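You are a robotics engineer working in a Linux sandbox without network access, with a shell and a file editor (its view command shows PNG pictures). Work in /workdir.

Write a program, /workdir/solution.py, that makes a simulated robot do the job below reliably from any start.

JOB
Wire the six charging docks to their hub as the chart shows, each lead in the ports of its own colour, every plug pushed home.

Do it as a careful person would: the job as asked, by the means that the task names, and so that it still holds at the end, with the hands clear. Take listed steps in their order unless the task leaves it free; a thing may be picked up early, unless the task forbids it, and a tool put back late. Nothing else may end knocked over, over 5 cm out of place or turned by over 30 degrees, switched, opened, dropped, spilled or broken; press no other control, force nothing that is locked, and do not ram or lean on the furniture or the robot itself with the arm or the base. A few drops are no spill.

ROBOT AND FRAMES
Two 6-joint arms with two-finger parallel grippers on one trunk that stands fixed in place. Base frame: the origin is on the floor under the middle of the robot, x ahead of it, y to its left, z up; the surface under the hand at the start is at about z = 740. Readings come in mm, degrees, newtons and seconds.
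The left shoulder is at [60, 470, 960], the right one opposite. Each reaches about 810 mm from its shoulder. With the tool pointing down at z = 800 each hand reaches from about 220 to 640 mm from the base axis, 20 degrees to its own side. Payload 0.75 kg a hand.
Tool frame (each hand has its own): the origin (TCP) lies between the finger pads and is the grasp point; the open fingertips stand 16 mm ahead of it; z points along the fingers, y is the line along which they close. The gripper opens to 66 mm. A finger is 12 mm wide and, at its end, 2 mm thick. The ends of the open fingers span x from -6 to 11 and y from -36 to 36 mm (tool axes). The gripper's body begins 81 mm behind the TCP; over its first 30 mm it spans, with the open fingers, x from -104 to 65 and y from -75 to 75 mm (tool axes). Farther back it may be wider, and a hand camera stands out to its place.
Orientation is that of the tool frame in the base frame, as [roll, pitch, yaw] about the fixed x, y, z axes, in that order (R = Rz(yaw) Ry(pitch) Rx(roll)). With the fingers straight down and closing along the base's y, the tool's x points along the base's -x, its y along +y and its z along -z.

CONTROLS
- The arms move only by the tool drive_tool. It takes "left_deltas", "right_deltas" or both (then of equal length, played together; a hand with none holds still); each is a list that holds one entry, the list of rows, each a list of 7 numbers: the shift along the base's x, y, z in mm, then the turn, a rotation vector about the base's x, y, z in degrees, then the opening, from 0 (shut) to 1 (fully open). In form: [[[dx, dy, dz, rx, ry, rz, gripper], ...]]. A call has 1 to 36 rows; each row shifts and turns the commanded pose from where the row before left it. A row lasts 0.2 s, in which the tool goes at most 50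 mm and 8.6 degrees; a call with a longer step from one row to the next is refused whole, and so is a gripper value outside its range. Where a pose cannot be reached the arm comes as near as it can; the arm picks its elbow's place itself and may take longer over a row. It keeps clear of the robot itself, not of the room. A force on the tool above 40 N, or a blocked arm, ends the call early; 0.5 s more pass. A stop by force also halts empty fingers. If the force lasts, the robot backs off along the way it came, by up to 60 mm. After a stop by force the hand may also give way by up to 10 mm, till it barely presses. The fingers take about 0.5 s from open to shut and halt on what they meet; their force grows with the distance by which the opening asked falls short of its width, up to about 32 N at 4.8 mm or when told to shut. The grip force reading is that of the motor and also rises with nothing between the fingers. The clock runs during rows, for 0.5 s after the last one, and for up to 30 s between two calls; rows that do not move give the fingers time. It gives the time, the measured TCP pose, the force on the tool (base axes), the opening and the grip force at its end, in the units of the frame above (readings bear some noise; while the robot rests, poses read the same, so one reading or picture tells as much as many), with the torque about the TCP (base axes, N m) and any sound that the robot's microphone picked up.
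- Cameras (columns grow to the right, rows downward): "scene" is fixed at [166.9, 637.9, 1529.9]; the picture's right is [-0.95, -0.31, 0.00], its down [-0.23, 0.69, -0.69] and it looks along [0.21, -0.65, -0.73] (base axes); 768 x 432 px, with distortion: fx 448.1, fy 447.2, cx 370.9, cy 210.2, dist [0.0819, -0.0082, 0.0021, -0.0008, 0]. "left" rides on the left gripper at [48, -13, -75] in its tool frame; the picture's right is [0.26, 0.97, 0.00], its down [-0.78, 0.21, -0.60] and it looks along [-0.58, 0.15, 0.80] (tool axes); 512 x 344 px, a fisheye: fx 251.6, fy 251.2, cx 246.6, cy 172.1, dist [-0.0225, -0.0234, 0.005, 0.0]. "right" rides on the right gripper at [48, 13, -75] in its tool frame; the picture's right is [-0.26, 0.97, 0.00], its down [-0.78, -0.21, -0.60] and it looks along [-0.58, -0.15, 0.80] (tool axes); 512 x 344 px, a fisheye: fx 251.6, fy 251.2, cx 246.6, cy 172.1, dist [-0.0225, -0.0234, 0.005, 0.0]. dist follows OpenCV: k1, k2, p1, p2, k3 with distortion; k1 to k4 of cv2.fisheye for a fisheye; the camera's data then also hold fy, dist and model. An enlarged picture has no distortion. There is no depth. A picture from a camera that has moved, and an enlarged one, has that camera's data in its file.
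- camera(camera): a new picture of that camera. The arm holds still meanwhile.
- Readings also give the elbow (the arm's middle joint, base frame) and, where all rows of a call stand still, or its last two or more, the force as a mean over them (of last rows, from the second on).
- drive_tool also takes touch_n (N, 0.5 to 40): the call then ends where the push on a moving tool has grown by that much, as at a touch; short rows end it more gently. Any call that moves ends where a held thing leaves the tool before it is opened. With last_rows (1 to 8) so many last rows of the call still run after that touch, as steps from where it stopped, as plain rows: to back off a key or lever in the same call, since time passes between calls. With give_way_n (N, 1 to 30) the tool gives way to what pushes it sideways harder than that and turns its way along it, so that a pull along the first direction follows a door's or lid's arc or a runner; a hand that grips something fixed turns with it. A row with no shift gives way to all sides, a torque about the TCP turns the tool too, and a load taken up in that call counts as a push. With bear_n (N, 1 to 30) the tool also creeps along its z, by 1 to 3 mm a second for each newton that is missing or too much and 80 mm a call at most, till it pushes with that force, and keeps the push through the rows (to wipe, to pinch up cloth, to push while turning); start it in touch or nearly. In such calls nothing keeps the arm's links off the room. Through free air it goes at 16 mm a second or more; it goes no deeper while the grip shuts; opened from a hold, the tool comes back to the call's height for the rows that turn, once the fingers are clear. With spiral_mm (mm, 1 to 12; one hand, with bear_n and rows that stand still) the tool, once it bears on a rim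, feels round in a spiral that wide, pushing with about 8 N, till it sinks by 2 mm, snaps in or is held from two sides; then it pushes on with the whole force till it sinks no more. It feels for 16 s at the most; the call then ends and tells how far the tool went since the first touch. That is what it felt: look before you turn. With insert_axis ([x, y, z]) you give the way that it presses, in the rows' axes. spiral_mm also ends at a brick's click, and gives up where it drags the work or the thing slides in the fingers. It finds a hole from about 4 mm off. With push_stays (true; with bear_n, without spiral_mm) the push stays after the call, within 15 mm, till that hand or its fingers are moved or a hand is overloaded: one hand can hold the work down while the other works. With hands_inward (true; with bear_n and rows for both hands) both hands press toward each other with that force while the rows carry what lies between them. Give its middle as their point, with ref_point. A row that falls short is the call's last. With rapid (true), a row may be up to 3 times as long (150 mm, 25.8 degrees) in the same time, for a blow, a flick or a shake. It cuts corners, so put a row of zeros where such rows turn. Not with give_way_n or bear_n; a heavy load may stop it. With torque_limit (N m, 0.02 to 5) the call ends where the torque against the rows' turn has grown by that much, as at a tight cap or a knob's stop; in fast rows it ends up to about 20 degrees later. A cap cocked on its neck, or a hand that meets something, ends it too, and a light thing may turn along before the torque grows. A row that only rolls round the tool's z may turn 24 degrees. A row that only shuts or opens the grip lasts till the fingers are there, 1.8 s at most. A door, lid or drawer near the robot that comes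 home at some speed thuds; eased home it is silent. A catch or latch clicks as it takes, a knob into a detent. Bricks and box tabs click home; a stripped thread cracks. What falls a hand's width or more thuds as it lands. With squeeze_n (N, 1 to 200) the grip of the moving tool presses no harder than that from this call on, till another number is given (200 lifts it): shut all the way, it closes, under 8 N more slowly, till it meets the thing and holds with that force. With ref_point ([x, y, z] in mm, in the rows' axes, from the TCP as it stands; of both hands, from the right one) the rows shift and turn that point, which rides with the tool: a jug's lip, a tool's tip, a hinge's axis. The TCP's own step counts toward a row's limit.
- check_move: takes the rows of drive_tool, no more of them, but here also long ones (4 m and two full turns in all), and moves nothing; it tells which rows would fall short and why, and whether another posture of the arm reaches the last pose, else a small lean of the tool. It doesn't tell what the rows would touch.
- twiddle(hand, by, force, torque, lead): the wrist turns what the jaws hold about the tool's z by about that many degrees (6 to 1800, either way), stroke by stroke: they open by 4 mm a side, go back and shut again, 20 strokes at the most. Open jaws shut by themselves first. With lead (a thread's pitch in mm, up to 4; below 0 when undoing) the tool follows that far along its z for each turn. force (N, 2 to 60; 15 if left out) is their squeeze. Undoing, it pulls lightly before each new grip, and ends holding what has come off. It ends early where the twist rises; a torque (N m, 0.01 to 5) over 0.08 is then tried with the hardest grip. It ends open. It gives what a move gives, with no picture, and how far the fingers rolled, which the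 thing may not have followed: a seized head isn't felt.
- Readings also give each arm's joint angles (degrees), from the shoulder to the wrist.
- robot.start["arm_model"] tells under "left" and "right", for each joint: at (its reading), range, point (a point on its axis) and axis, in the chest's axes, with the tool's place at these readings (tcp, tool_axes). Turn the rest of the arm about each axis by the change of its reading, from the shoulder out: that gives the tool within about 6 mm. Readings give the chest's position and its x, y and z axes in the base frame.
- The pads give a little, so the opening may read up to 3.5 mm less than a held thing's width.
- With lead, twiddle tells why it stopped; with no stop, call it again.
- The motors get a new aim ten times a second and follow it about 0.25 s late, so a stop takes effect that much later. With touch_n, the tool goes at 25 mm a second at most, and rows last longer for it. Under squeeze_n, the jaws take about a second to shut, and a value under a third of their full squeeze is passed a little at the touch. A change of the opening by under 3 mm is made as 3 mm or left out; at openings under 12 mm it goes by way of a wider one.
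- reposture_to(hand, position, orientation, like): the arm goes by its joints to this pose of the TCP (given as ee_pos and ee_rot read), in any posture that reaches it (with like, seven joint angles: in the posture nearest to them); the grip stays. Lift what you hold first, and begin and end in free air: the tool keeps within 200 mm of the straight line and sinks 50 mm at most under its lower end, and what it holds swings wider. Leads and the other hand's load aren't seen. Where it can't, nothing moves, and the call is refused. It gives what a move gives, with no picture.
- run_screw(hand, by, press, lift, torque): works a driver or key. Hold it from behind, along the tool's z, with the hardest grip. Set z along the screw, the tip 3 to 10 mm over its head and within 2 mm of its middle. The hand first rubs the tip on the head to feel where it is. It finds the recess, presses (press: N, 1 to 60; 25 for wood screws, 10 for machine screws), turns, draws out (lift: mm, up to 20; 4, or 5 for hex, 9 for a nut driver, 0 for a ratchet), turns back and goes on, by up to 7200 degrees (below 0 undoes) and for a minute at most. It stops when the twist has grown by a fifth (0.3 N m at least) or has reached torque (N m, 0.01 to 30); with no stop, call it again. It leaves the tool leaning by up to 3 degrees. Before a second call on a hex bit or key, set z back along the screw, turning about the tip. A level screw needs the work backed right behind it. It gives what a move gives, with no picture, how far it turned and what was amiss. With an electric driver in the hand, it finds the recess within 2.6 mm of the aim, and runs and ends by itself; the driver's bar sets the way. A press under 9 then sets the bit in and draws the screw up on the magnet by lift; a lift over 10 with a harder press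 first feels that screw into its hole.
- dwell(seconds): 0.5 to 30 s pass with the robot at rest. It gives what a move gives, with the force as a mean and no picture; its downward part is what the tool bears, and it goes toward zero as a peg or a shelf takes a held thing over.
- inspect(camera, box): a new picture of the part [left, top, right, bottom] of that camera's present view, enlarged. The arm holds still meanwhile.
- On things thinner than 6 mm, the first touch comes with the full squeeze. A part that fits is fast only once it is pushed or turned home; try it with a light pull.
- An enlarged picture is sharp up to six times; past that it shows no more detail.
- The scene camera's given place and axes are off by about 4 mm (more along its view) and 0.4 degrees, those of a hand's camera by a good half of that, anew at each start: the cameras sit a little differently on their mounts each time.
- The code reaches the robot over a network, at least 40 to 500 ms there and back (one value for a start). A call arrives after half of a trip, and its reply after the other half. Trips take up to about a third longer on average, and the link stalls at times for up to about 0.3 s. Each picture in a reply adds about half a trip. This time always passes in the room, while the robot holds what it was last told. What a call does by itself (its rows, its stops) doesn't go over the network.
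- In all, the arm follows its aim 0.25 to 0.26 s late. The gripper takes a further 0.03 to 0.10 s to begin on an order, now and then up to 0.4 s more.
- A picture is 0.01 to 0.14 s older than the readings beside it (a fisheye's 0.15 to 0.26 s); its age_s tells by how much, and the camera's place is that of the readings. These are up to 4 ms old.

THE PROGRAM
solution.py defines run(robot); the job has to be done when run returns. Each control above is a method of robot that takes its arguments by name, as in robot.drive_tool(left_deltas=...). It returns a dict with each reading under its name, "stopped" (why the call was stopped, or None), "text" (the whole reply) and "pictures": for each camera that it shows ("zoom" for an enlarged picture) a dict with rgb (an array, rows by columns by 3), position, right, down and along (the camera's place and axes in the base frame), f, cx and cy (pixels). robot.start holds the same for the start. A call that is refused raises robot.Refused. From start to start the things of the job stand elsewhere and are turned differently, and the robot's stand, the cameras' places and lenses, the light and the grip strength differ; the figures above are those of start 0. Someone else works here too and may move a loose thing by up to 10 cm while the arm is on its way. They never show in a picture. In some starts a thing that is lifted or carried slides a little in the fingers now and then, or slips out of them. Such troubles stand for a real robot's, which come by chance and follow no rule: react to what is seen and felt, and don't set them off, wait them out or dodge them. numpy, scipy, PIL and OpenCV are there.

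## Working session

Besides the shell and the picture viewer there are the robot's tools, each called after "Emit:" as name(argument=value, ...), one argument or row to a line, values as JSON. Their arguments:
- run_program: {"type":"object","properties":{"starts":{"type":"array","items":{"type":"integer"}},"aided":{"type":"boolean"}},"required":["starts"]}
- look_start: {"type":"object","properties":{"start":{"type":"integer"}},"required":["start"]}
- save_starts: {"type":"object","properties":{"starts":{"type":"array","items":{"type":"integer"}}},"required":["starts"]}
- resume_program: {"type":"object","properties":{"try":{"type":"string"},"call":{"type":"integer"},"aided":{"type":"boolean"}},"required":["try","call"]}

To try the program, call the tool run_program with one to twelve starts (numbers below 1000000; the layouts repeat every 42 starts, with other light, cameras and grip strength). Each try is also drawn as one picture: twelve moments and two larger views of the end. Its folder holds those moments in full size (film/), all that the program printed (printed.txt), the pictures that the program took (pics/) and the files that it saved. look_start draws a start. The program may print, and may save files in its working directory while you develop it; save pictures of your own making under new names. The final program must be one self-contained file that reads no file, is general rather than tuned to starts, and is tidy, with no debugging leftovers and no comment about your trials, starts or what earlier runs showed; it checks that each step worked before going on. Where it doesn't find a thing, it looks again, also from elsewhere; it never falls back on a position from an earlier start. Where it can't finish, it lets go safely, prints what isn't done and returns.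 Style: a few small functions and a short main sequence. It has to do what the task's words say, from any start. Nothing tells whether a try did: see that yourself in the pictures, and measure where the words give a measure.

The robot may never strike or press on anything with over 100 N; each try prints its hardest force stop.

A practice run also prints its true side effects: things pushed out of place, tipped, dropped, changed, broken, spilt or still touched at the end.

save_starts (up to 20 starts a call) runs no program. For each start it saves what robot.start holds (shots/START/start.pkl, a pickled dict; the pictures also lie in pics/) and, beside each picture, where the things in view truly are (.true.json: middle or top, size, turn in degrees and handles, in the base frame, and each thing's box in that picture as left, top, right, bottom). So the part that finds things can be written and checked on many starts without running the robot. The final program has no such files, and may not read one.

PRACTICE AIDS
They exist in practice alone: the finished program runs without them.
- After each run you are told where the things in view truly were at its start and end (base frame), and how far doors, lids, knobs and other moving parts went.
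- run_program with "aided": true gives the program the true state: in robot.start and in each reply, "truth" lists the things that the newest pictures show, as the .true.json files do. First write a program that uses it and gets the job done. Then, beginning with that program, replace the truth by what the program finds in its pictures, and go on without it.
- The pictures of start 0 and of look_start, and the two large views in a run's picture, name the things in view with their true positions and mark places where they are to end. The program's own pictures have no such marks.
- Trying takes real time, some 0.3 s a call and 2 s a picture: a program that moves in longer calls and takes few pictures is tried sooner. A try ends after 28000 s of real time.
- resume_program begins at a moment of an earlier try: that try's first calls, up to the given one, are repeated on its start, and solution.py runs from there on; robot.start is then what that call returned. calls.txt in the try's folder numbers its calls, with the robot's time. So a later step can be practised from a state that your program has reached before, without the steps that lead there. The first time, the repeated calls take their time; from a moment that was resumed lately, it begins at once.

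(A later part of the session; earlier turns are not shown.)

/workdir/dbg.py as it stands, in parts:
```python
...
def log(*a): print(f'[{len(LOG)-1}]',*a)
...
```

```bash
cd /workdir && cat dbg.py e.py ba.py vl.py vd.py tr.py mont.py; cat runs/010_start1/printed.txt; cat runs/010_start19/printed.txt
```

```text
import pickle, time
np.set_printoptions(precision=2,suppress=True,linewidth=200,legacy='1.25')
class Unfinished(Exception): pass
LOG=[]; TAG=['']
def log(*a): print(f'[{len(LOG)-1}]',*a)
def keep(a,v): LOG.append(dict(tag=TAG[0],cam=a.side,pic=v.picture,pose=v.pose,mount=a.mount,r={k:x for k,x in a.reading.items() if k not in('pictures','arm_model')}))
def show(a,G=None,t=''):
    log(t,a.reading['t'],a.tool()[:3,3],'' if G is None else step_between(G,a.tool()),'F',a.get('ft_force'),'w',a.get('grip_width'),a.reading['stopped'] or '')
def save(): pickle.dump(LOG,open('log.pkl','wb'))
def getview(e):
    v=View(e['pic']); v.pose=e['pose']; return v
def run(robot):
    arms=[Arm(robot,h) for h in ('left','right')]
    try:
        hub,ports=survey(arms); LOG[0]['hub']=hub; LOG[0]['ports']=ports
        for a in arms:
            for y in (150,420):
                a.move(hand([330,a.sign*y-60,1000],0,5)); TAG[0]='wide'; w=a.look(); TAG[0]='plug'
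                for c in list(HUES)[:3] if a.sign>0 else list(HUES)[3:]:
                    for m in blots(w,c):
                        s=carry(inv(hub),m)
                        if s[0]>-5 and abs(s[1])<400: continue
                        t=time.time(); v=a.look(m,70); q,kind,T=fit_lying(v,c,m); LOG[-1]['plug']=(c,kind,T,q)
                        log(c,kind,round(q,2),carry(T,[-15.5,0,0]),Rotation.from_matrix(T[:3,:3]).as_euler('xyz',degrees=True),round(time.time()-t,1))
            TAG[0]='dock'
            for y in (175,260,345):
                a.move(hub@hand([-70,y*a.sign,45],0,25)); a.look(carry(hub,[0,y*a.sign,10]),90)
            park(a)
    finally: save()
import solution as S
from solution import *
from scipy.sparse import lil_matrix
def sdist(view,T,points,px):
    P=view.pixels(carry(T,points)); h=P[cv2.convexHull(P.astype(np.float32),returnPoints=False)[:,0]]
    e=np.roll(h,-1,0)-h; l=norm(e,axis=1); k=l>1e-3; n=e[k,::-1]*[1,-1]/l[k,None]
    return ((px[:,None]-h[k])*n).sum(2).max(1)
def bundle(items,model,p0,rounds=3,bias=True,seen=None,sig=None):
    """items: [view,T,key]; model(p,key)->shapes"""
    p=np.array(p0,float)
    for it in range(rounds):
        obs=[]
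        for I in items:
            v,T,key=I; sh=model(p,key); T,q=fit(v,sh,T,[3,3,3,3,3,3],(1.5,1,.5)); I[1]=T; sc=v.focus[0]/norm(T[:3,3]); o=[]
            for c,pts,sg in sh:
                X,n=outline(v,T,pts,1.5); px=v.pixels(carry(T,X)); f=edges(v,c,px,n*sg,int((1.2 if it<1 else .6)*sc)+2); ok=np.isfinite(f)
                if seen: ok&=seen(X,T,key)
                o.append((px+n*sg*f[:,None])[ok])
            obs.append(o)
        def one(p,i,x):
            v,T,key=items[i]; T=nudged(T,x[:6])
            return np.r_[np.concatenate([sdist(v,T,s[1],o)*s[2]-x[6] for s,o in zip(model(p,key),obs[i])]),x[6]*(1 if bias else 100)]
        X=np.zeros((len(items),7))
        for g in range(4):
            Hs=np.diag(1/np.array(sig if sig is not None else [5]*len(p))**2.); b=Hs@(p-p0); back=[]; rs=[]
            for i in range(len(items)):
                r=one(p,i,X[i]); w=1/(1+(r/(1.5 if it<1 else .6))**2)**2; w[-1]=1; rs.append(r)
                A=np.transpose([(one(p+d,i,X[i])-r)/.01 for d in np.eye(len(p))*.01]); B=np.transpose([(one(p,i,X[i]+d)-r)/.01 for d in np.eye(7)*.01])
                BB=inv(B.T*w@B+np.eye(7)*1e-3); AB=A.T*w@B
                Hs+=A.T*w@A-AB@BB@AB.T; b+=A.T*w@r-AB@BB@(B.T*w@r); back.append((BB,AB,B.T*w@r))
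            dp=-np.linalg.solve(Hs,b); p+=dp
            for i,(BB,AB,br) in enumerate(back): X[i]-=BB@(br+AB.T@dp)
        for I,x in zip(items,X): I[1]=nudged(I[1],x[:6])
        print(p,'mad',np.median(abs(np.concatenate(rs))).round(2),'bias',X[:,6].mean().round(2),X[:,6].std().round(2))
    print('sd',np.sqrt(np.diag(inv(Hs)))); return p
import sys,pickle
from mont import *
L=pickle.load(open(sys.argv[1]+'/log.pkl','rb')); ims=[]
for k in eval(sys.argv[2]):
    im=L[k]['pic']['rgb'][...,::-1].copy()
    if im.shape[1]>512: im=cv2.resize(im,None,fx=512/im.shape[1],fy=512/im.shape[1],interpolation=cv2.INTER_AREA)
    cv2.putText(im,f"{k} {L[k]['tag']}",(3,16),0,.6,(255,255,255),2); ims.append(im)
mont(ims,int(sys.argv[3]),'v/a.png',float(sys.argv[4]) if len(sys.argv)>4 else 1)
import cv2,numpy as np
def draw(d,crop=None,size=512):
    view,px,hit,shown,n,f=d; im=np.clip(view.rgb[...,::-1]**.7*255**.3,0,255).astype(np.uint8)
    lo=np.zeros(2); s=size/max(im.shape[:2])
    if crop: 
        c=(px.max(0)+px.min(0))/2; w=(px.max(0)-px.min(0)).max()*crop; lo=c-w/2; s=size/w
    im=cv2.warpAffine(im,np.array([[s,0,-lo[0]*s],[0,s,-lo[1]*s]]),(size,size),flags=cv2.INTER_CUBIC)
    for p,h,sh in zip(px,hit,shown):
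        q=(p-lo)*s
        if abs(q).max()<5000: cv2.circle(im,tuple((q*16).astype(int).tolist()),18,(255,255,255) if h else (255,0,255) if sh else (128,128,0),-1,cv2.LINE_AA,4)
    return im
import json,glob,pickle,numpy as np
def truth(i):
    T={}
    for c in ('scene','left','right'):
        for t in json.load(open(f'shots/{i}/pics/000_{c}.true.json'))['things']:
            T.setdefault(t['name'],t)
    return T
import cv2, numpy as np, sys
def mont(ims, cols, out=None, scale=1.0):
    h=max(i.shape[0] for i in ims); w=max(i.shape[1] for i in ims)
    rows=(len(ims)+cols-1)//cols
    M=np.zeros((rows*h,cols*w,3),np.uint8)
    for k,i in enumerate(ims):
        M[(k//cols)*h:(k//cols)*h+i.shape[0],(k%cols)*w:(k%cols)*w+i.shape[1]]=i
    if scale!=1: M=cv2.resize(M,None,fx=scale,fy=scale,interpolation=cv2.INTER_AREA if scale<1 else cv2.INTER_CUBIC)
    if out: cv2.imwrite(out,M)
    return M
[0] adjust [ 422.12 -124.16   -4.48   -0.      0.18    0.12    3.24   -0.25    0.4     0.01   -0.04    0.02    0.02    0.     -0.  ] 0.20054713779506572
[1] adjust [ 438.95 -106.38   -0.8     0.01    0.37    0.31    2.15    1.66    4.2    -0.02   -0.04    0.01    0.02    0.03   -0.01] 0.6219014681079135
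[2] adjust [ 439.13 -106.62   -0.7     0.01    0.41    0.28    2.07    1.63    4.19    0.05   -0.11   -0.07    0.04    0.04   -0.  ] 0.5768792699029195
[3] adjust [ 438.05 -104.02   -0.47    0.01    0.18    0.37    2.24    2.      4.27    0.65   -0.7    -0.48    0.07    0.02   -0.04] 0.6263144193080913
[4] adjust [ 438.33 -103.85   -0.72    0.01    0.09    0.6     2.1     1.74    4.25    0.77   -0.48   -0.48    0.05    0.1     0.01] 0.7010647195987054
[5] adjust [ 439.44 -103.22   -0.56    0.01    0.13    0.52    1.94    1.91    4.37    0.78   -0.51    0.21    0.21    0.08    0.  ] 0.8767742146532456
[6] adjust [450.09 -96.32   0.49  -1.04   0.14   0.51   1.93   1.89   4.37   0.68  -0.51   0.32   0.21   0.09   0.01   1.11  -0.08  -0.16   0.86  -2.05   0.98   0.07  -0.1   -0.26  -0.02   0.     0.  ] 0.7752491026293661
[7] adjust [455.87 -92.12   1.1   -1.63   0.13   0.53   1.93   1.89   4.39   0.74  -0.48   0.33   0.21   0.09   0.01   0.75   0.31  -0.18   0.49  -2.98   0.47   0.02  -0.44  -0.34  -0.11   0.01   0.01] 0.8383910745727997
[8] adjust [456.42 -91.7    1.12  -1.68   0.13   0.53   1.92   1.9    4.36   0.81  -0.46   0.35   0.22   0.08   0.     0.87   0.39  -0.23   0.39  -2.91   0.5   -0.09  -0.83   0.28  -0.17   0.06   0.05] 0.8264070609733613
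[9] adjust [456.07 -91.94   1.08  -1.65   0.13   0.53   1.92   1.9    4.36   0.82  -0.45   0.35   0.22   0.08   0.     0.87   0.39  -0.09   0.25  -2.96   0.79   0.46  -0.59  -0.09  -0.21   0.08   0.05] 0.8234762872792856
[10] adjust [456.26 -91.81   1.1   -1.67   0.13   0.53   1.92   1.9    4.37   0.8   -0.46   0.35   0.22   0.09   0.     0.85   0.47  -0.17   0.24  -2.96   0.83   0.56  -0.6   -0.12  -0.25   0.08   0.04] 0.8115414571326655
[11] adjust [456.3  -91.78   1.11  -1.67   0.13   0.53   1.92   1.9    4.37   0.8   -0.46   0.35   0.22   0.09   0.     0.84   0.4   -0.21   0.38  -2.8    0.67   0.59  -1.21   0.06  -0.29   0.16   0.1 ] 0.7951499892809716
[13] dock blue 0.97 [ -0.89 346.91  -5.29  -0.08  -0.79  -0.4 ] [0.15 0.92 0.08]
[14] dock yellow 0.98 [  4.57 261.06  -8.1   -0.08  -1.93  -0.4 ] [0.43 0.86 0.29]
[15] dock red 0.98 [  6.79 172.03  -8.68  -0.2   -1.56  -0.55] [0.41 0.91 0.25]
[17] dock blue 0.92 [  1.58 351.69  -7.69   0.54  -1.43   0.45] [0.47 0.78 0.42]
[18] dock yellow 0.95 [ -2.82 260.14  -3.1   -0.05  -0.81  -0.26] [0.13 1.   0.12]
[19] dock red 0.95 [  4.27 174.93  -7.57   0.13  -1.58  -0.05] [0.44 0.85 0.42]
[21] dock blue 0.97 [ -0.31 346.57  -7.47   0.33  -1.3    0.14] [0.47 0.91 0.5 ]
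[22] dock yellow 0.98 [  0.35 259.2   -6.67  -0.6   -1.63  -0.93] [0.47 0.92 0.46]
[23] dock red 0.97 [  2.68 170.87  -7.6   -0.19  -1.26  -0.48] [0.47 0.79 0.5 ]
[25] dock purple 0.97 [  14.71 -261.26   -6.51    0.13   -1.67    0.26] [0.44 0.86 0.42]
[26] dock orange 0.91 [  15.78 -349.46   -5.71   -0.42   -1.85   -0.46] [0.45 0.8  0.42]
[27] dock green 0.94 [  12.99 -172.74   -6.58    0.53   -1.75    0.79] [0.45 0.91 0.38]
[29] dock purple 0.96 [   7.   -259.26   -1.43    0.11   -0.24    0.28] [0.12 1.   0.12]
[30] dock orange 0.89 [  15.43 -351.01   -6.21   -0.43   -1.73   -0.45] [0.47 0.78 0.33]
[31] dock green 0.94 [   7.39 -174.47   -3.28   -0.06   -0.81    0.04] [0.13 0.95 0.17]
[33] dock purple 0.99 [  13.81 -259.36   -5.94    0.18   -1.51    0.42] [0.43 0.91 0.46]
[34] dock orange 0.99 [  14.53 -347.56   -4.68    0.02   -1.79    0.22] [0.45 0.91 0.58]
[35] dock green 0.87 [   9.09 -174.64   -3.94    0.16   -1.05    0.42] [0.12 0.93 0.12]
[37] lying blue [(0.13, 'flat'), (0.18, 'flat'), (0.84, 'round'), (0.52, 'round'), (0.41, 'flat'), (0.32, 'flat')]
[37] blue round 0.84 [304.89 264.79 745.11] [-0.71  2.21 91.51] 0.8
[38] lying blue [(0.32, 'flat'), (0.47, 'flat'), (0.46, 'round'), (0.15, 'round'), (0.4, 'flat'), (0.22, 'flat')]
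[38] blue flat 0.47 [315.78 -70.05 746.67] [ 0.34  1.23 91.45] 1.0
[39] lying red [(0.61, 'flat'), (0.47, 'flat'), (0.15, 'round'), (0.17, 'round'), (0.82, 'flat'), (0.17, 'flat')]
[39] red flat 0.82 [ 424.88 -159.58  750.06] [ 85.43   0.87 -88.18] 1.0
[40] lying red [(0.22, 'flat'), (0.19, 'flat'), (1.03, 'round'), (0.82, 'round'), (0.33, 'flat'), (0.18, 'flat')]
[40] red round 1.03 [426.53 167.97 745.14] [-8.04 -0.06 90.23] 0.9
[41] lying yellow [(0.26, 'flat'), (0.2, 'flat'), (0.73, 'round'), (0.81, 'round'), (0.49, 'flat'), (0.23, 'flat')]
[41] yellow round 0.81 [223.28 318.4  745.29] [  4.16  -1.45 -87.58] 1.0
[43] lying blue [(0.2, 'flat'), (0.16, 'flat'), (0.77, 'round'), (0.57, 'round'), (0.78, 'flat'), (0.62, 'flat')]
[43] blue flat 0.78 [303.61 266.49 747.56] [86.37 -1.14 91.12] 0.9
[44] lying red [(0.33, 'flat'), (0.16, 'flat'), (0.31, 'round'), (0.41, 'round'), (0.46, 'flat'), (0.25, 'flat')]
[44] red flat 0.46 [ 424.39 -141.2   748.  ] [ 89.95  -0.23 -89.96] 1.0
[45] lying red [(0.2, 'flat'), (0.19, 'flat'), (1.07, 'round'), (0.23, 'round'), (0.48, 'flat'), (0.18, 'flat')]
[45] red round 1.07 [425.71 172.   743.92] [-10.84  -3.03  91.51] 0.9
[46] lying yellow [(0.34, 'flat'), (0.33, 'flat'), (0.29, 'round'), (0.38, 'round'), (0.16, 'flat'), (0.31, 'flat')]
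[46] yellow round 0.38 [744.38 493.46 746.43] [ -0.06  -0.43 -88.53] 0.9
[51] lying green [(0.76, 'flat'), (0.66, 'flat'), (0.09, 'round'), (0.25, 'round'), (0.45, 'flat'), (0.2, 'flat')]
[51] green flat 0.76 [358.41 -74.11 742.79] [-6.77 -0.95 91.27] 0.9
[52] lying green [(0.1, 'flat'), (0.2, 'flat'), (0.84, 'round'), (0.73, 'round'), (0.32, 'flat'), (0.28, 'flat')]
[52] green round 0.84 [ 364.55 -410.95  746.5 ] [  7.98  -0.71 -89.02] 0.8
[53] lying orange [(0.99, 'flat'), (0.76, 'flat'), (0.37, 'round'), (0.21, 'round'), (0.14, 'flat'), (0.58, 'flat')]
[53] orange flat 0.99 [392.33 -60.05 742.59] [-7.12  2.55 93.91] 1.0
[54] lying orange [(0.11, 'flat'), (0.25, 'flat'), (1.13, 'round'), (0.21, 'round'), (0.38, 'flat'), (0.21, 'flat')]
[54] orange round 1.13 [ 419.74 -395.75  746.4 ] [  8.53   1.34 -84.62] 0.8
[55] lying purple [(0.45, 'flat'), (0.26, 'flat'), (0.31, 'round'), (0.44, 'round'), (0.29, 'flat'), (0.41, 'flat')]
[55] purple flat 0.45 [ 285.52 -533.69  746.  ] [ -1.68   0.27 -77.54] 0.8
[57] lying green [(0.68, 'flat'), (0.52, 'flat'), (0.22, 'round'), (0.16, 'round'), (0.19, 'flat'), (0.44, 'flat')]
[57] green flat 0.68 [356.87 -81.98 745.83] [-0.58 -1.03 90.91] 0.9
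[58] lying green [(0.22, 'flat'), (0.14, 'flat'), (0.93, 'round'), (0.21, 'round'), (0.51, 'flat'), (0.18, 'flat')]
[58] green round 0.93 [ 365.08 -415.83  744.91] [ 11.58  -1.   -88.96] 0.9
[59] lying orange [(0.22, 'flat'), (0.12, 'flat'), (0.17, 'round'), (0.23, 'round'), (0.27, 'flat'), (0.08, 'flat')]
[59] orange flat 0.27 [ 389.9  -192.45  747.92] [ 89.67  -0.86 -59.44] 0.9
[60] lying orange [(0.29, 'flat'), (0.38, 'flat'), (0.32, 'round'), (0.38, 'round'), (0.6, 'flat'), (0.68, 'flat')]
[60] orange flat 0.68 [390.75 -73.   748.4 ] [90.54  3.03 93.62] 1.0
[61] lying orange [(0.2, 'flat'), (0.17, 'flat'), (0.17, 'round'), (0.32, 'round'), (0.2, 'flat'), (0.26, 'flat')]
[61] orange round 0.32 [ 414.48 -190.96  745.86] [ -3.31  -0.52 104.22] 0.9
[62] lying orange [(0.35, 'flat'), (0.24, 'flat'), (1.13, 'round'), (0.83, 'round'), (0.38, 'flat'), (0.33, 'flat')]
[62] orange round 1.13 [ 420.58 -400.02  744.67] [  6.86  -2.29 -86.1 ] 1.0
[63] lying purple [(0.25, 'flat'), (0.23, 'flat'), (0.65, 'round'), (0.14, 'round'), (0.21, 'flat'), (0.7, 'flat')]
[63] purple flat 0.7 [ 283.86 -543.63  748.61] [ 90.48   0.19 -81.49] 1.0
[0] adjust [557.79 -90.61   0.95  -0.    -0.64  -0.4   -0.2    0.94  -0.68  -0.03   0.19  -0.06   0.     0.     0.01] 0.20549554283307878
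[1] adjust [558.91 -97.     0.11  -0.    -0.26   0.36  -1.    -0.67  -0.32  -0.04   0.29  -0.34  -0.12  -0.02  -0.01] 0.7554622752583543
[2] adjust [560.1  -93.85   0.6   -0.01  -0.13   0.25  -1.2   -0.3   -0.09   0.23   0.74   0.47   0.03  -0.09  -0.08] 0.8279791159311076
[4] adjust [558.98 -93.96   0.54  -0.02  -0.04   0.08  -1.12  -0.14  -0.13  -0.48   0.96   0.17   0.08  -0.1   -0.05] 0.9246884560337799
[5] adjust [559.33 -93.35   0.87  -0.03   0.1   -0.02  -1.15  -0.14   0.12  -0.69   1.69   0.18   0.06  -0.04  -0.  ] 0.9174193598551834
[6] adjust [553.45 -98.56   0.41   0.56   0.12  -0.07  -1.13  -0.11   0.21  -0.93   1.54   0.09   0.05  -0.03   0.02  -0.29  -0.36  -0.77   2.36  -1.27   4.44   0.3    0.12   0.     0.01  -0.02  -0.  ] 0.8089029711842032
[7] adjust [557.34 -95.05   0.55   0.16   0.09   0.02  -1.15  -0.17   0.03  -0.52   1.81   0.19   0.06  -0.06  -0.02   0.07   0.48  -0.7    1.09  -1.94   5.59  -0.2   -0.41  -0.11  -0.05   0.01   0.05] 0.9227966073969517
[8] adjust [556.87 -95.49   0.44   0.21   0.08   0.04  -1.16  -0.18  -0.01  -0.46   1.86   0.21   0.07  -0.07  -0.03   0.2    0.5   -0.71   1.22  -1.7    5.62  -0.25  -0.48   0.47  -0.19   0.13   0.14] 0.905005458064936
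[9] adjust [558.72 -93.76   0.65   0.02   0.08   0.04  -1.16  -0.18   0.01  -0.44   1.85   0.2    0.07  -0.07  -0.03   0.01   0.7   -0.71   1.08  -2.01   5.68   1.68   0.29   0.87  -0.2    0.17   0.09] 0.9985554097981076
[10] adjust [558.68 -93.79   0.65   0.03   0.08   0.04  -1.16  -0.17   0.01  -0.44   1.84   0.19   0.07  -0.07  -0.03  -0.01   0.71  -0.69   1.08  -2.04   5.7    1.86   0.32   0.9   -0.22   0.17   0.09] 0.9670941003220032
[11] adjust [558.5  -93.93   0.63   0.04   0.08   0.04  -1.16  -0.17   0.01  -0.43   1.84   0.19   0.07  -0.07  -0.03  -0.03   0.67  -0.65   1.21  -2.02   5.62   1.94   0.19   0.92  -0.33   0.22   0.12] 0.9406963630204668
[13] dock red 1.0 [ -0.57 176.41  -1.39  -1.12  -0.32  -0.91] [0.67 0.9  0.67]
[14] dock yellow 0.99 [ -2.11 262.17  -0.34   0.33  -0.62   0.19] [0.61 0.8  0.96]
[15] dock blue 0.95 [ -2.24 348.55  -1.41   0.55  -0.47   0.36] [0.72 0.77 0.5 ]
[17] dock green 0.91 [   5.43 -175.56   -2.48   -0.      0.14    0.1 ] [0.11 1.   0.08]
[18] dock orange 0.6 [  13.7  -350.79   -6.79   -0.39   -1.41   -0.45] [0.43 0.8  0.46]
[19] dock purple 0.92 [  13.39 -262.15   -7.42    0.11   -1.19    0.24] [0.41 0.86 0.5 ]
[21] dock green 0.94 [  11.54 -174.63   -7.06   -0.22   -1.07   -0.2 ] [0.43 0.86 0.58]
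[22] dock orange 0.71 [  13.35 -352.36   -6.73   -0.35   -1.03   -0.35] [0.44 0.78 0.38]
[23] dock purple 0.91 [  12.72 -263.31   -6.99   -0.26   -1.14   -0.24] [0.44 0.91 0.5 ]
[25] dock green 0.91 [  10.88 -170.61   -7.29    0.27   -1.02    0.41] [0.43 0.8  0.46]
[26] dock orange 0.92 [  12.43 -348.09   -6.68    0.18   -1.02    0.29] [0.44 0.91 0.54]
[27] dock purple 0.92 [  11.79 -259.16   -7.05   -0.04   -1.06    0.01] [0.43 0.91 0.46]
[29] lying blue [(0.61, 'flat'), (0.5, 'flat'), (0.16, 'round'), (0.15, 'round'), (0.67, 'flat'), (0.68, 'flat')]
[29] blue flat 0.68 [526.62  70.92 747.13] [86.68 -1.66 90.35] 1.2
[30] lying red [(0.02, 'flat'), (0.07, 'flat'), (0.12, 'round'), (0.07, 'round'), (0.1, 'flat'), (0.04, 'flat')]
[30] red round 0.12 [ 439.54 -227.56  745.55] [-0.32 -0.25 60.12] 1.2
[31] lying red [(0.28, 'flat'), (0.06, 'flat'), (0.32, 'round'), (0.19, 'round'), (0.18, 'flat'), (0.34, 'flat')]
[31] red flat 0.34 [ 445.32 -339.06  745.48] [89.81 -1.33 75.42] 1.1
[32] lying red [(0.72, 'flat'), (0.54, 'flat'), (0.24, 'round'), (0.38, 'round'), (0.14, 'flat'), (0.78, 'flat')]
[32] red flat 0.78 [503.09 -37.45 749.45] [ 85.66   3.16 -78.17] 1.1
[33] lying yellow [(1.0, 'flat'), (0.77, 'flat'), (0.25, 'round'), (0.48, 'round'), (0.43, 'flat'), (0.23, 'flat')]
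[33] yellow flat 1.0 [337.77 -55.77 744.08] [  4.57   0.17 -89.34] 1.2
[34] lying yellow [(0.14, 'flat'), (0.1, 'flat'), (0.05, 'round'), (0.12, 'round'), (0.04, 'flat'), (0.12, 'flat')]
[34] yellow flat 0.14 [ 527.19 -305.08  745.55] [   0.01   -0.29 -104.42] 1.1
[35] lying yellow [(0.13, 'flat'), (0.04, 'flat'), (0.1, 'round'), (0.14, 'round'), (0.03, 'flat'), (0.15, 'flat')]
[35] yellow flat 0.15 [ 538.74 -388.23  748.14] [  90.33   -0.22 -105.73] 1.1
[36] lying yellow [(0.02, 'flat'), (0.03, 'flat'), (0.03, 'round'), (0.08, 'round'), (0.05, 'flat'), (0.06, 'flat')]
[36] yellow round 0.08 [ 553.06 -461.83  745.16] [ -0.34  -1.56 -32.02] 1.1
[42] lying green [(0.58, 'flat'), (0.69, 'flat'), (0.43, 'round'), (0.4, 'round'), (0.86, 'flat'), (0.82, 'flat')]
[42] green flat 0.86 [ 513.51 -216.75  748.84] [ 92.47  -3.12 115.12] 1.2
[43] lying orange [(1.16, 'flat'), (0.9, 'flat'), (0.32, 'round'), (0.16, 'round'), (0.72, 'flat'), (0.33, 'flat')]
[43] orange flat 1.16 [ 452.47 -159.75  742.77] [-6.11  0.11 92.  ] 1.1
[44] lying purple [(0.56, 'flat'), (0.14, 'flat'), (0.58, 'round'), (0.26, 'round'), (0.47, 'flat'), (0.13, 'flat')]
[44] purple round 0.58 [438.29 -77.11 745.33] [ 1.87 -0.73 91.23] 1.1
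[46] lying green [(0.26, 'flat'), (0.22, 'flat'), (1.08, 'round'), (0.97, 'round'), (0.42, 'flat'), (0.27, 'flat')]
[46] green round 1.08 [ 648.29 -530.86  745.26] [-21.5    4.66 -62.95] 1.2
[47] lying orange [(1.12, 'flat'), (0.91, 'flat'), (0.22, 'round'), (0.35, 'round'), (0.76, 'flat'), (0.3, 'flat')]
[47] orange flat 1.12 [ 451.58 -160.41  744.46] [-1.18  0.83 91.11] 1.0
[48] lying orange [(0.35, 'flat'), (0.18, 'flat'), (1.16, 'round'), (0.2, 'round'), (0.44, 'flat'), (0.16, 'flat')]
[48] orange round 1.16 [ 463.06 -500.73  745.18] [  4.17  -0.22 -88.07] 1.0
[49] lying purple [(0.6, 'flat'), (0.51, 'flat'), (0.21, 'round'), (0.45, 'round'), (0.61, 'flat'), (0.44, 'flat')]
[49] purple flat 0.61 [439.61 -84.98 748.78] [91.95  0.65 90.12] 1.0
[50] lying purple [(0.23, 'flat'), (0.26, 'flat'), (1.14, 'round'), (0.27, 'round'), (0.48, 'flat'), (0.18, 'flat')]
[50] purple round 1.14 [ 445.52 -417.81  744.39] [ 10.91  -0.49 -89.86] 1.4
```

```bash
cd /workdir && python3 vl.py runs/010_start1 "[37,38,39,40,41,47,48,49,51,52,53,55]" 4 0.75 && cp v/a.png v/b.png && python3 vl.py runs/010_start19 "[36+1,38,39,40,51,52,53,13]" 4 0.75; python3 -c "
import pickle
for r in ('1','19'):
    L=pickle.load(open(f'runs/010_start{r}/log.pkl','rb')); print([(i,e['tag']) for i,e in enumerate(L) if e['tag']])"
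```

```text
[(36, 'wide'), (37, 'plug'), (38, 'plug'), (39, 'plug'), (40, 'plug'), (41, 'plug'), (42, 'wide'), (43, 'plug'), (44, 'plug'), (45, 'plug'), (46, 'plug'), (47, 'dock'), (48, 'dock'), (49, 'dock'), (50, 'wide'), (51, 'plug'), (52, 'plug'), (53, 'plug'), (54, 'plug'), (55, 'plug'), (56, 'wide'), (57, 'plug'), (58, 'plug'), (59, 'plug'), (60, 'plug'), (61, 'plug'), (62, 'plug'), (63, 'plug'), (64, 'dock'), (65, 'dock'), (66, 'dock')]
[(28, 'wide'), (29, 'plug'), (30, 'plug'), (31, 'plug'), (32, 'plug'), (33, 'plug'), (34, 'plug'), (35, 'plug'), (36, 'plug'), (37, 'wide'), (38, 'dock'), (39, 'dock'), (40, 'dock'), (41, 'wide'), (42, 'plug'), (43, 'plug'), (44, 'plug'), (45, 'wide'), (46, 'plug'), (47, 'plug'), (48, 'plug'), (49, 'plug'), (50, 'plug'), (51, 'dock'), (52, 'dock'), (53, 'dock')]
```

View /workdir/v/b.png

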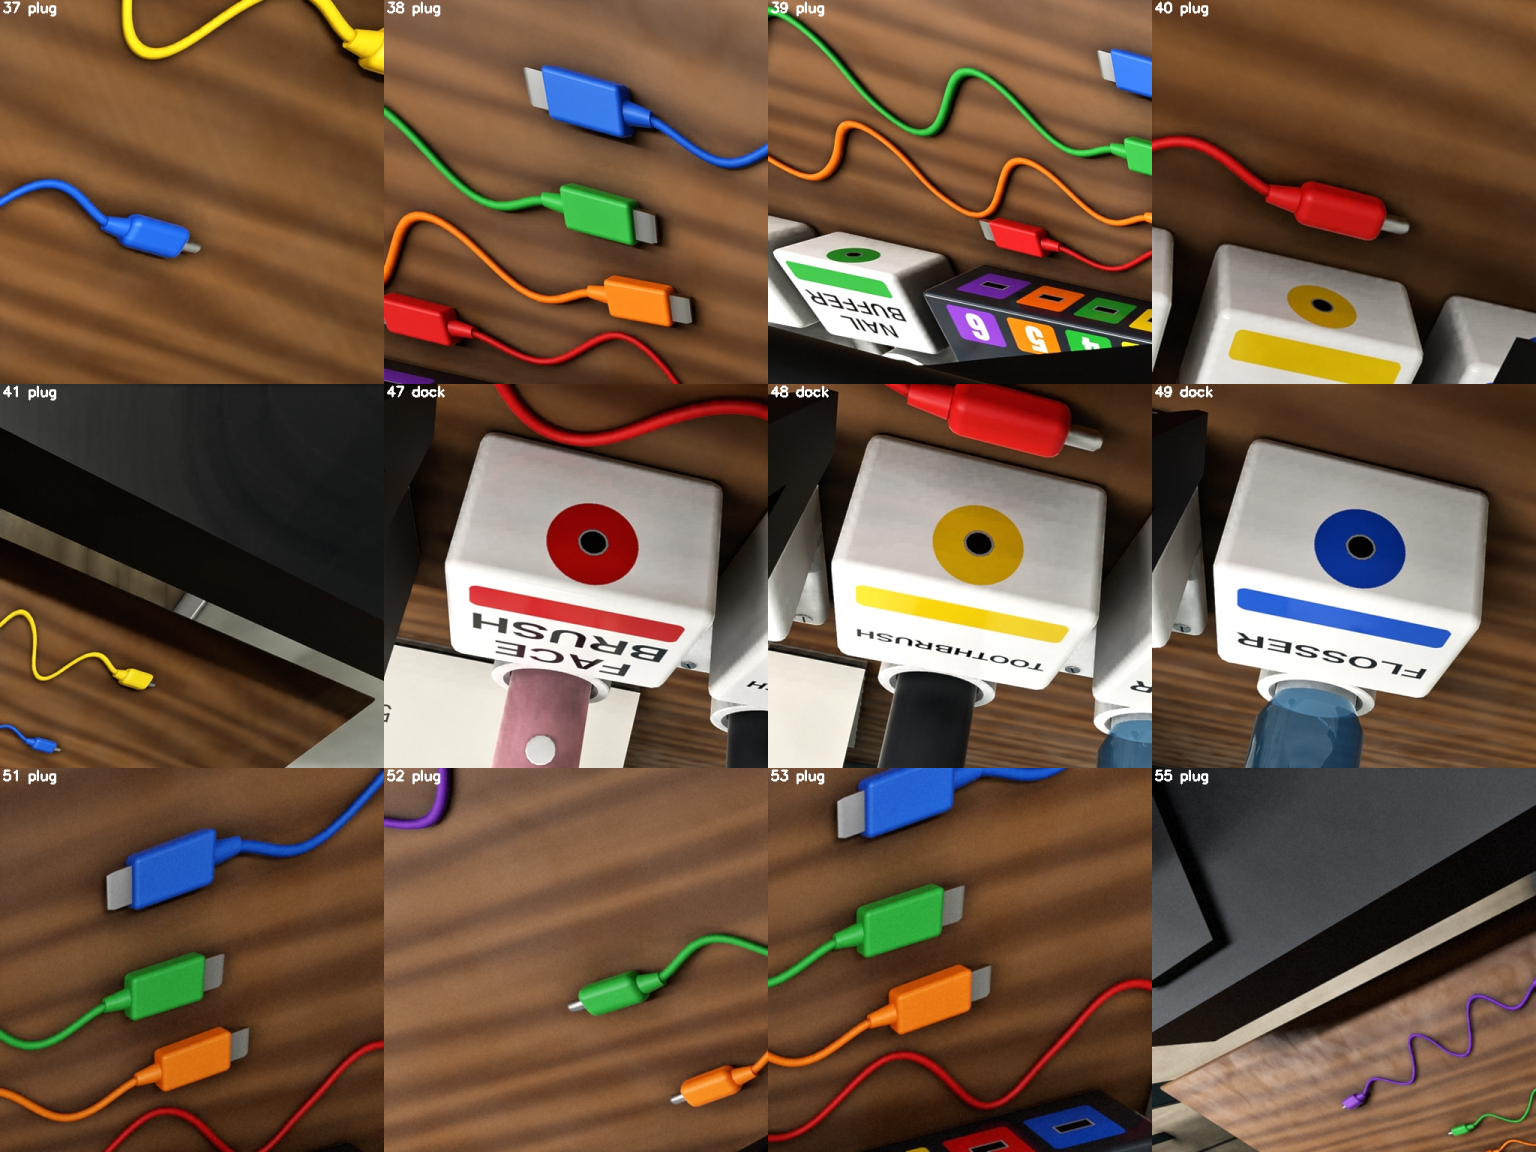

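View /workdir/v/a.png

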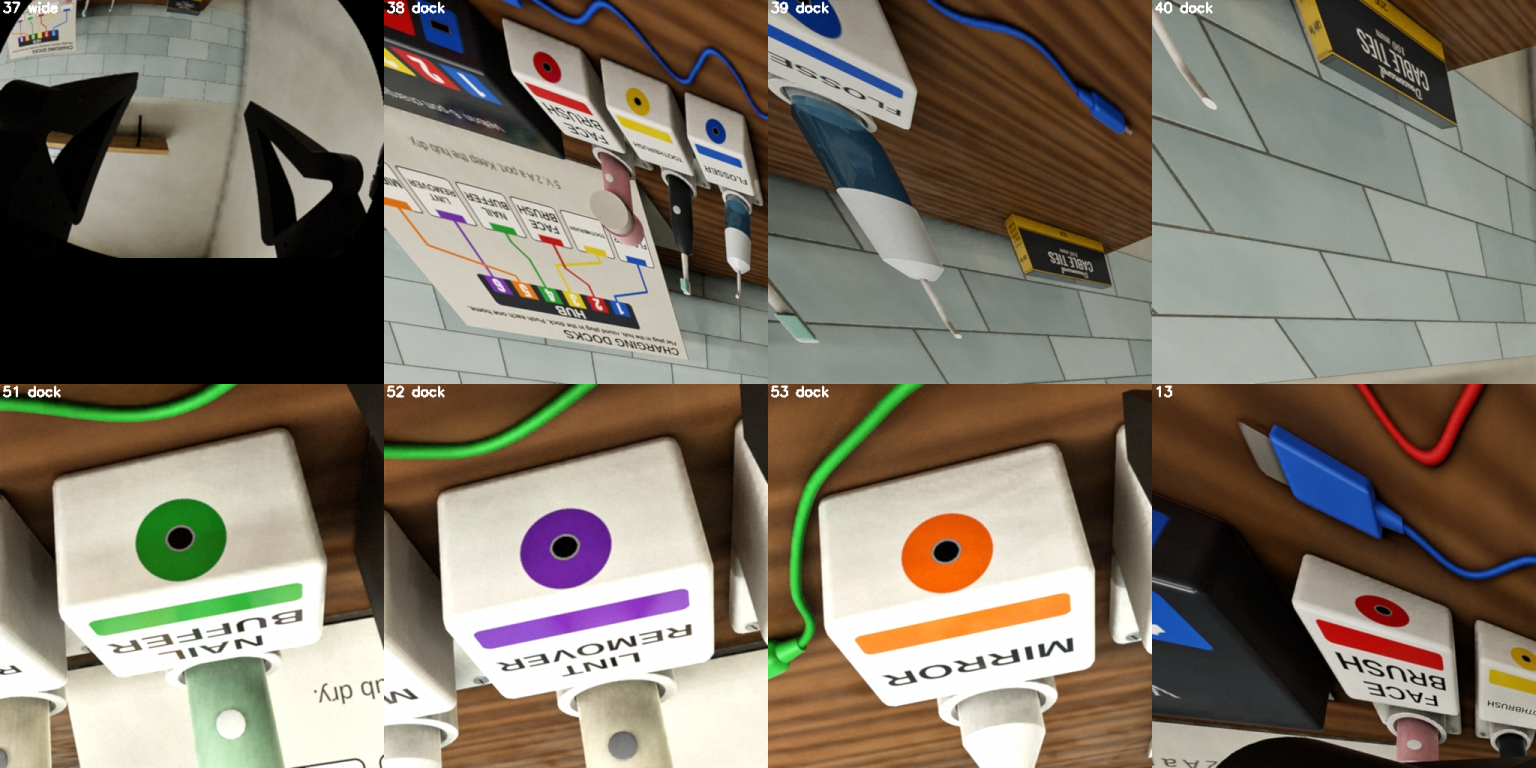

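```bash
cd /workdir && python3 -c "
import pickle,numpy as np
np.set_printoptions(precision=1,suppress=True,linewidth=200)
L=pickle.load(open('runs/010_start19/log.pkl','rb'))
for i in (27,28,36,37,38,39,40,41):
    r=L[i]['r']; s=L[i]['cam']; print(i,s,r['t'],r[s+'_ee_pos'],r[s+'_ee_rot'],r[s+'_joint angles'],r['stopped']); print('   ',r['text'][:400].replace('\n',' | '))
S=pickle.load(open('shots/19/start.pkl','rb')); print(S['arm_model']['left'])
"; grep -n "" runs/010_start19/calls.txt | sed -n 55,85p | cut -c1-260
```

```text
27 right 97.6 [432.8, -418.4, 916.6] [-174.7, 33.2, -171.3] [11.5, -5.8, 0.0, 133.1, -19.4, 21.0, 20.5] None
    t: 97.6 | left_ee_pos: [189.6, 229.3, 838.7] | left_ee_rot: [176.2, 21.1, -172.4] | left_ft_force: [0.7, -2.9, -2.6] | left_torque: [0.05, -0.04, -0.01] | left_grip_width: 65.9 | left_grasp_force: 0.0 | left_joint angles: [77.1, 3.7, 0.0, 136.6, -30.3, 46.0, 107.9] | left_elbow: [77.9, 393.0, 1256.1] | right_ee_pos: [432.8, -418.4, 916.6] | right_ee_rot: [-174.7, 33.2, -171.3] | right_ft_force: [0.4, -0.1, 0.2] | right_t
28 left 107.5 [260.3, 263.9, 1143.4] [163.6, 35.7, 143.4] [67.4, -29.5, 0.0, 110.2, -32.7, 78.1, 36.9] None
    t: 107.5 | left_ee_pos: [260.3, 263.9, 1143.4] | left_ee_rot: [163.6, 35.7, 143.4] | left_ft_force: [0.4, 4.3, -4.0] | left_torque: [-0.11, 0.0, -0.08] | left_grip_width: 65.9 | left_grasp_force: 0.0 | left_joint angles: [67.4, -29.5, 0.0, 110.2, -32.7, 78.1, 36.9] | left_elbow: [23.1, 559.0, 1249.9] | right_ee_pos: [292.8, -490.1, 1005.8] | right_ee_rot: [-178.2, -2.0, -175.7] | right_ft_force: [1.7, -0.1, -0.3] | right
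36 left 107.5 [260.3, 263.9, 1143.4] [163.6, 35.7, 143.4] [67.4, -29.5, 0.0, 110.2, -32.7, 78.1, 36.9] None
    t: 107.5 | left_ee_pos: [260.3, 263.9, 1143.4] | left_ee_rot: [163.6, 35.7, 143.4] | left_ft_force: [0.4, 4.3, -4.0] | left_torque: [-0.11, 0.0, -0.08] | left_grip_width: 65.9 | left_grasp_force: 0.0 | left_joint angles: [67.4, -29.5, 0.0, 110.2, -32.7, 78.1, 36.9] | left_elbow: [23.1, 559.0, 1249.9] | right_ee_pos: [292.8, -490.1, 1005.8] | right_ee_rot: [-178.2, -2.0, -175.7] | right_ft_force: [1.7, -0.1, -0.3] | right
37 left 118.3 [203.1, 409.4, 1138.2] [159.0, 64.5, 166.0] [112.7, -52.5, 0.0, 137.0, -65.5, 121.2, 88.5] None
    t: 118.3 | left_ee_pos: [203.1, 409.4, 1138.2] | left_ee_rot: [159.0, 64.5, 166.0] | left_ft_force: [-0.5, 4.1, -3.5] | left_torque: [0.05, 0.05, 0.1] | left_grip_width: 65.9 | left_grasp_force: 0.1 | left_joint angles: [112.7, -52.5, 0.0, 137.0, -65.5, 121.2, 88.5] | left_elbow: [138.1, 655.9, 1190.0] | right_ee_pos: [292.1, -490.2, 1005.9] | right_ee_rot: [-178.2, -2.0, -175.7] | right_ft_force: [1.5, -0.1, -0.4] | rig
38 left 120.3 [196.3, 415.2, 1137.7] [159.9, 64.8, 169.4] [115.4, -51.6, 0.0, 136.9, -64.2, 125.5, 92.4] None
    t: 120.3 | left_ee_pos: [196.3, 415.2, 1137.7] | left_ee_rot: [159.9, 64.8, 169.4] | left_ft_force: [3.5, 2.5, -0.3] | left_torque: [-0.06, -0.08, -0.1] | left_grip_width: 65.9 | left_grasp_force: 0.1 | left_joint angles: [115.4, -51.6, 0.0, 136.9, -64.2, 125.5, 92.4] | left_elbow: [144.9, 649.2, 1192.8] | left hand out of reach, approached as far as the arm can: row 1 (row 1: joint 5 at its end (1 is at the should
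39 left 126.5 [242.8, 258.6, 978.3] [111.5, 73.7, 168.3] [78.6, 23.6, 0.0, 111.4, -49.8, 115.7, 131.8] None
    t: 126.5 | left_ee_pos: [242.8, 258.6, 978.3] | left_ee_rot: [111.5, 73.7, 168.3] | left_ft_force: [-0.2, 2.1, -2.8] | left_torque: [-0.12, 0.0, -0.12] | left_grip_width: 65.9 | left_grasp_force: 0.0 | left_joint angles: [78.6, 23.6, 0.0, 111.4, -49.8, 115.7, 131.8] | left_elbow: [94.0, 299.0, 1211.1] | right_ee_pos: [292.0, -490.2, 1006.0] | right_ee_rot: [-178.3, -2.0, -175.7] | right_ft_force: [1.1, 0.2, -0.2] | right
40 left 128.5 [263.0, 243.6, 1028.1] [74.7, 82.7, 134.7] [75.5, 24.3, 0.0, 104.4, -59.2, 125.2, 130.7] None
    t: 128.5 | left_ee_pos: [263.0, 243.6, 1028.1] | left_ee_rot: [74.7, 82.7, 134.7] | left_ft_force: [-1.8, 4.8, 1.1] | left_torque: [-0.11, 0.1, -0.01] | left_grip_width: 65.9 | left_grasp_force: 0.1 | left_joint angles: [75.5, 24.3, 0.0, 104.4, -59.2, 125.2, 130.7] | left_elbow: [103.8, 298.0, 1208.9] | left hand out of reach, approached as far as the arm can: row 2 (row 2: joint 5 at its end (1 is at the shoulder)
41 right 135.5 [320.4, -222.4, 993.9] [-176.4, 4.3, -173.9] [46.6, 0.7, 0.0, 102.1, -5.7, 76.3, 42.0] None
    t: 135.5 | left_ee_pos: [266.0, 242.5, 1024.4] | left_ee_rot: [80.5, 84.0, 142.3] | left_ft_force: [0.2, -1.2, 0.7] | left_torque: [0.0, -0.05, -0.05] | left_grip_width: 65.9 | left_grasp_force: 0.2 | left_joint angles: [74.5, 25.3, 0.0, 102.7, -58.0, 125.4, 132.1] | left_elbow: [109.1, 294.2, 1206.1] | right_ee_pos: [320.4, -222.4, 993.9] | right_ee_rot: [-176.4, 4.3, -173.9] | right_ft_force: [-0.4, -1.1, -1.2] | right
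{'at': [53.75, 26.03, 0.0, 69.99, -0.01, 84.82, 53.65], 'range': [[-175.0, 175.0], [-104.0, 70.0], [0.0, 0.0], [2.0, 178.0], [-175.0, 175.0], [-105.0, 126.0], [-175.0, 175.0]], 'point': [[60.0, 470.0, -48.0], [60.0, 470.0, 0.0], [60.0, 470.0, 0.0], [169.5, 320.7, 243.4], [287.1, 160.3, 222.4], [345.9, 80.1, 212.0], [345.1, 81.3, 107.2]], 'axis': [[0.0, 0.0, -1.0], [0.8064, 0.5914, 0.0], [0.0, 0.0, 0.0], [0.8064, 0.5914, 0.0], [-0.5881, 0.802, 0.1049], [0.8064, 0.5914, 0.0002], [0.0085, -0.0119, 0.9999]], 'slides': [False, False, False, False, False, False, False], 'tcp': [344.3, 82.5, 12.2], 'tool_axes': [[-1.0, 0.0008, 0.0077], [0.0009, 0.9999, 0.0119], [-0.0077, 0.0119, -0.9999]]}
55:55 110.3 s inspect
56:56 111.2 s inspect
57:57 112.0 s inspect
58:58 112.9 s inspect
59:59 113.6 s inspect
60:60 114.6 s inspect
61:61 118.3 s drive_tool
62:62 118.8 s camera
63:63 120.3 s drive_tool
64:64 120.8 s inspect
65:65 123.5 s drive_tool
66:66 126.5 s drive_tool
67:67 126.9 s inspect
68:68 128.5 s drive_tool
69:69 129.0 s inspect
70:70 130.6 s drive_tool
71:71 131.8 s drive_tool
72:72 135.5 s drive_tool
73:73 135.9 s camera
74:74 136.7 s inspect
75:75 137.5 s inspect
76:76 138.4 s inspect
77:77 142.2 s drive_tool
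78:78 142.8 s camera
79:79 143.5 s inspect
80:80 144.3 s inspect
81:81 145.2 s inspect
82:82 146.0 s inspect
83:83 146.8 s inspect
84:84 151.2 s drive_tool
85:85 151.6 s inspect
```

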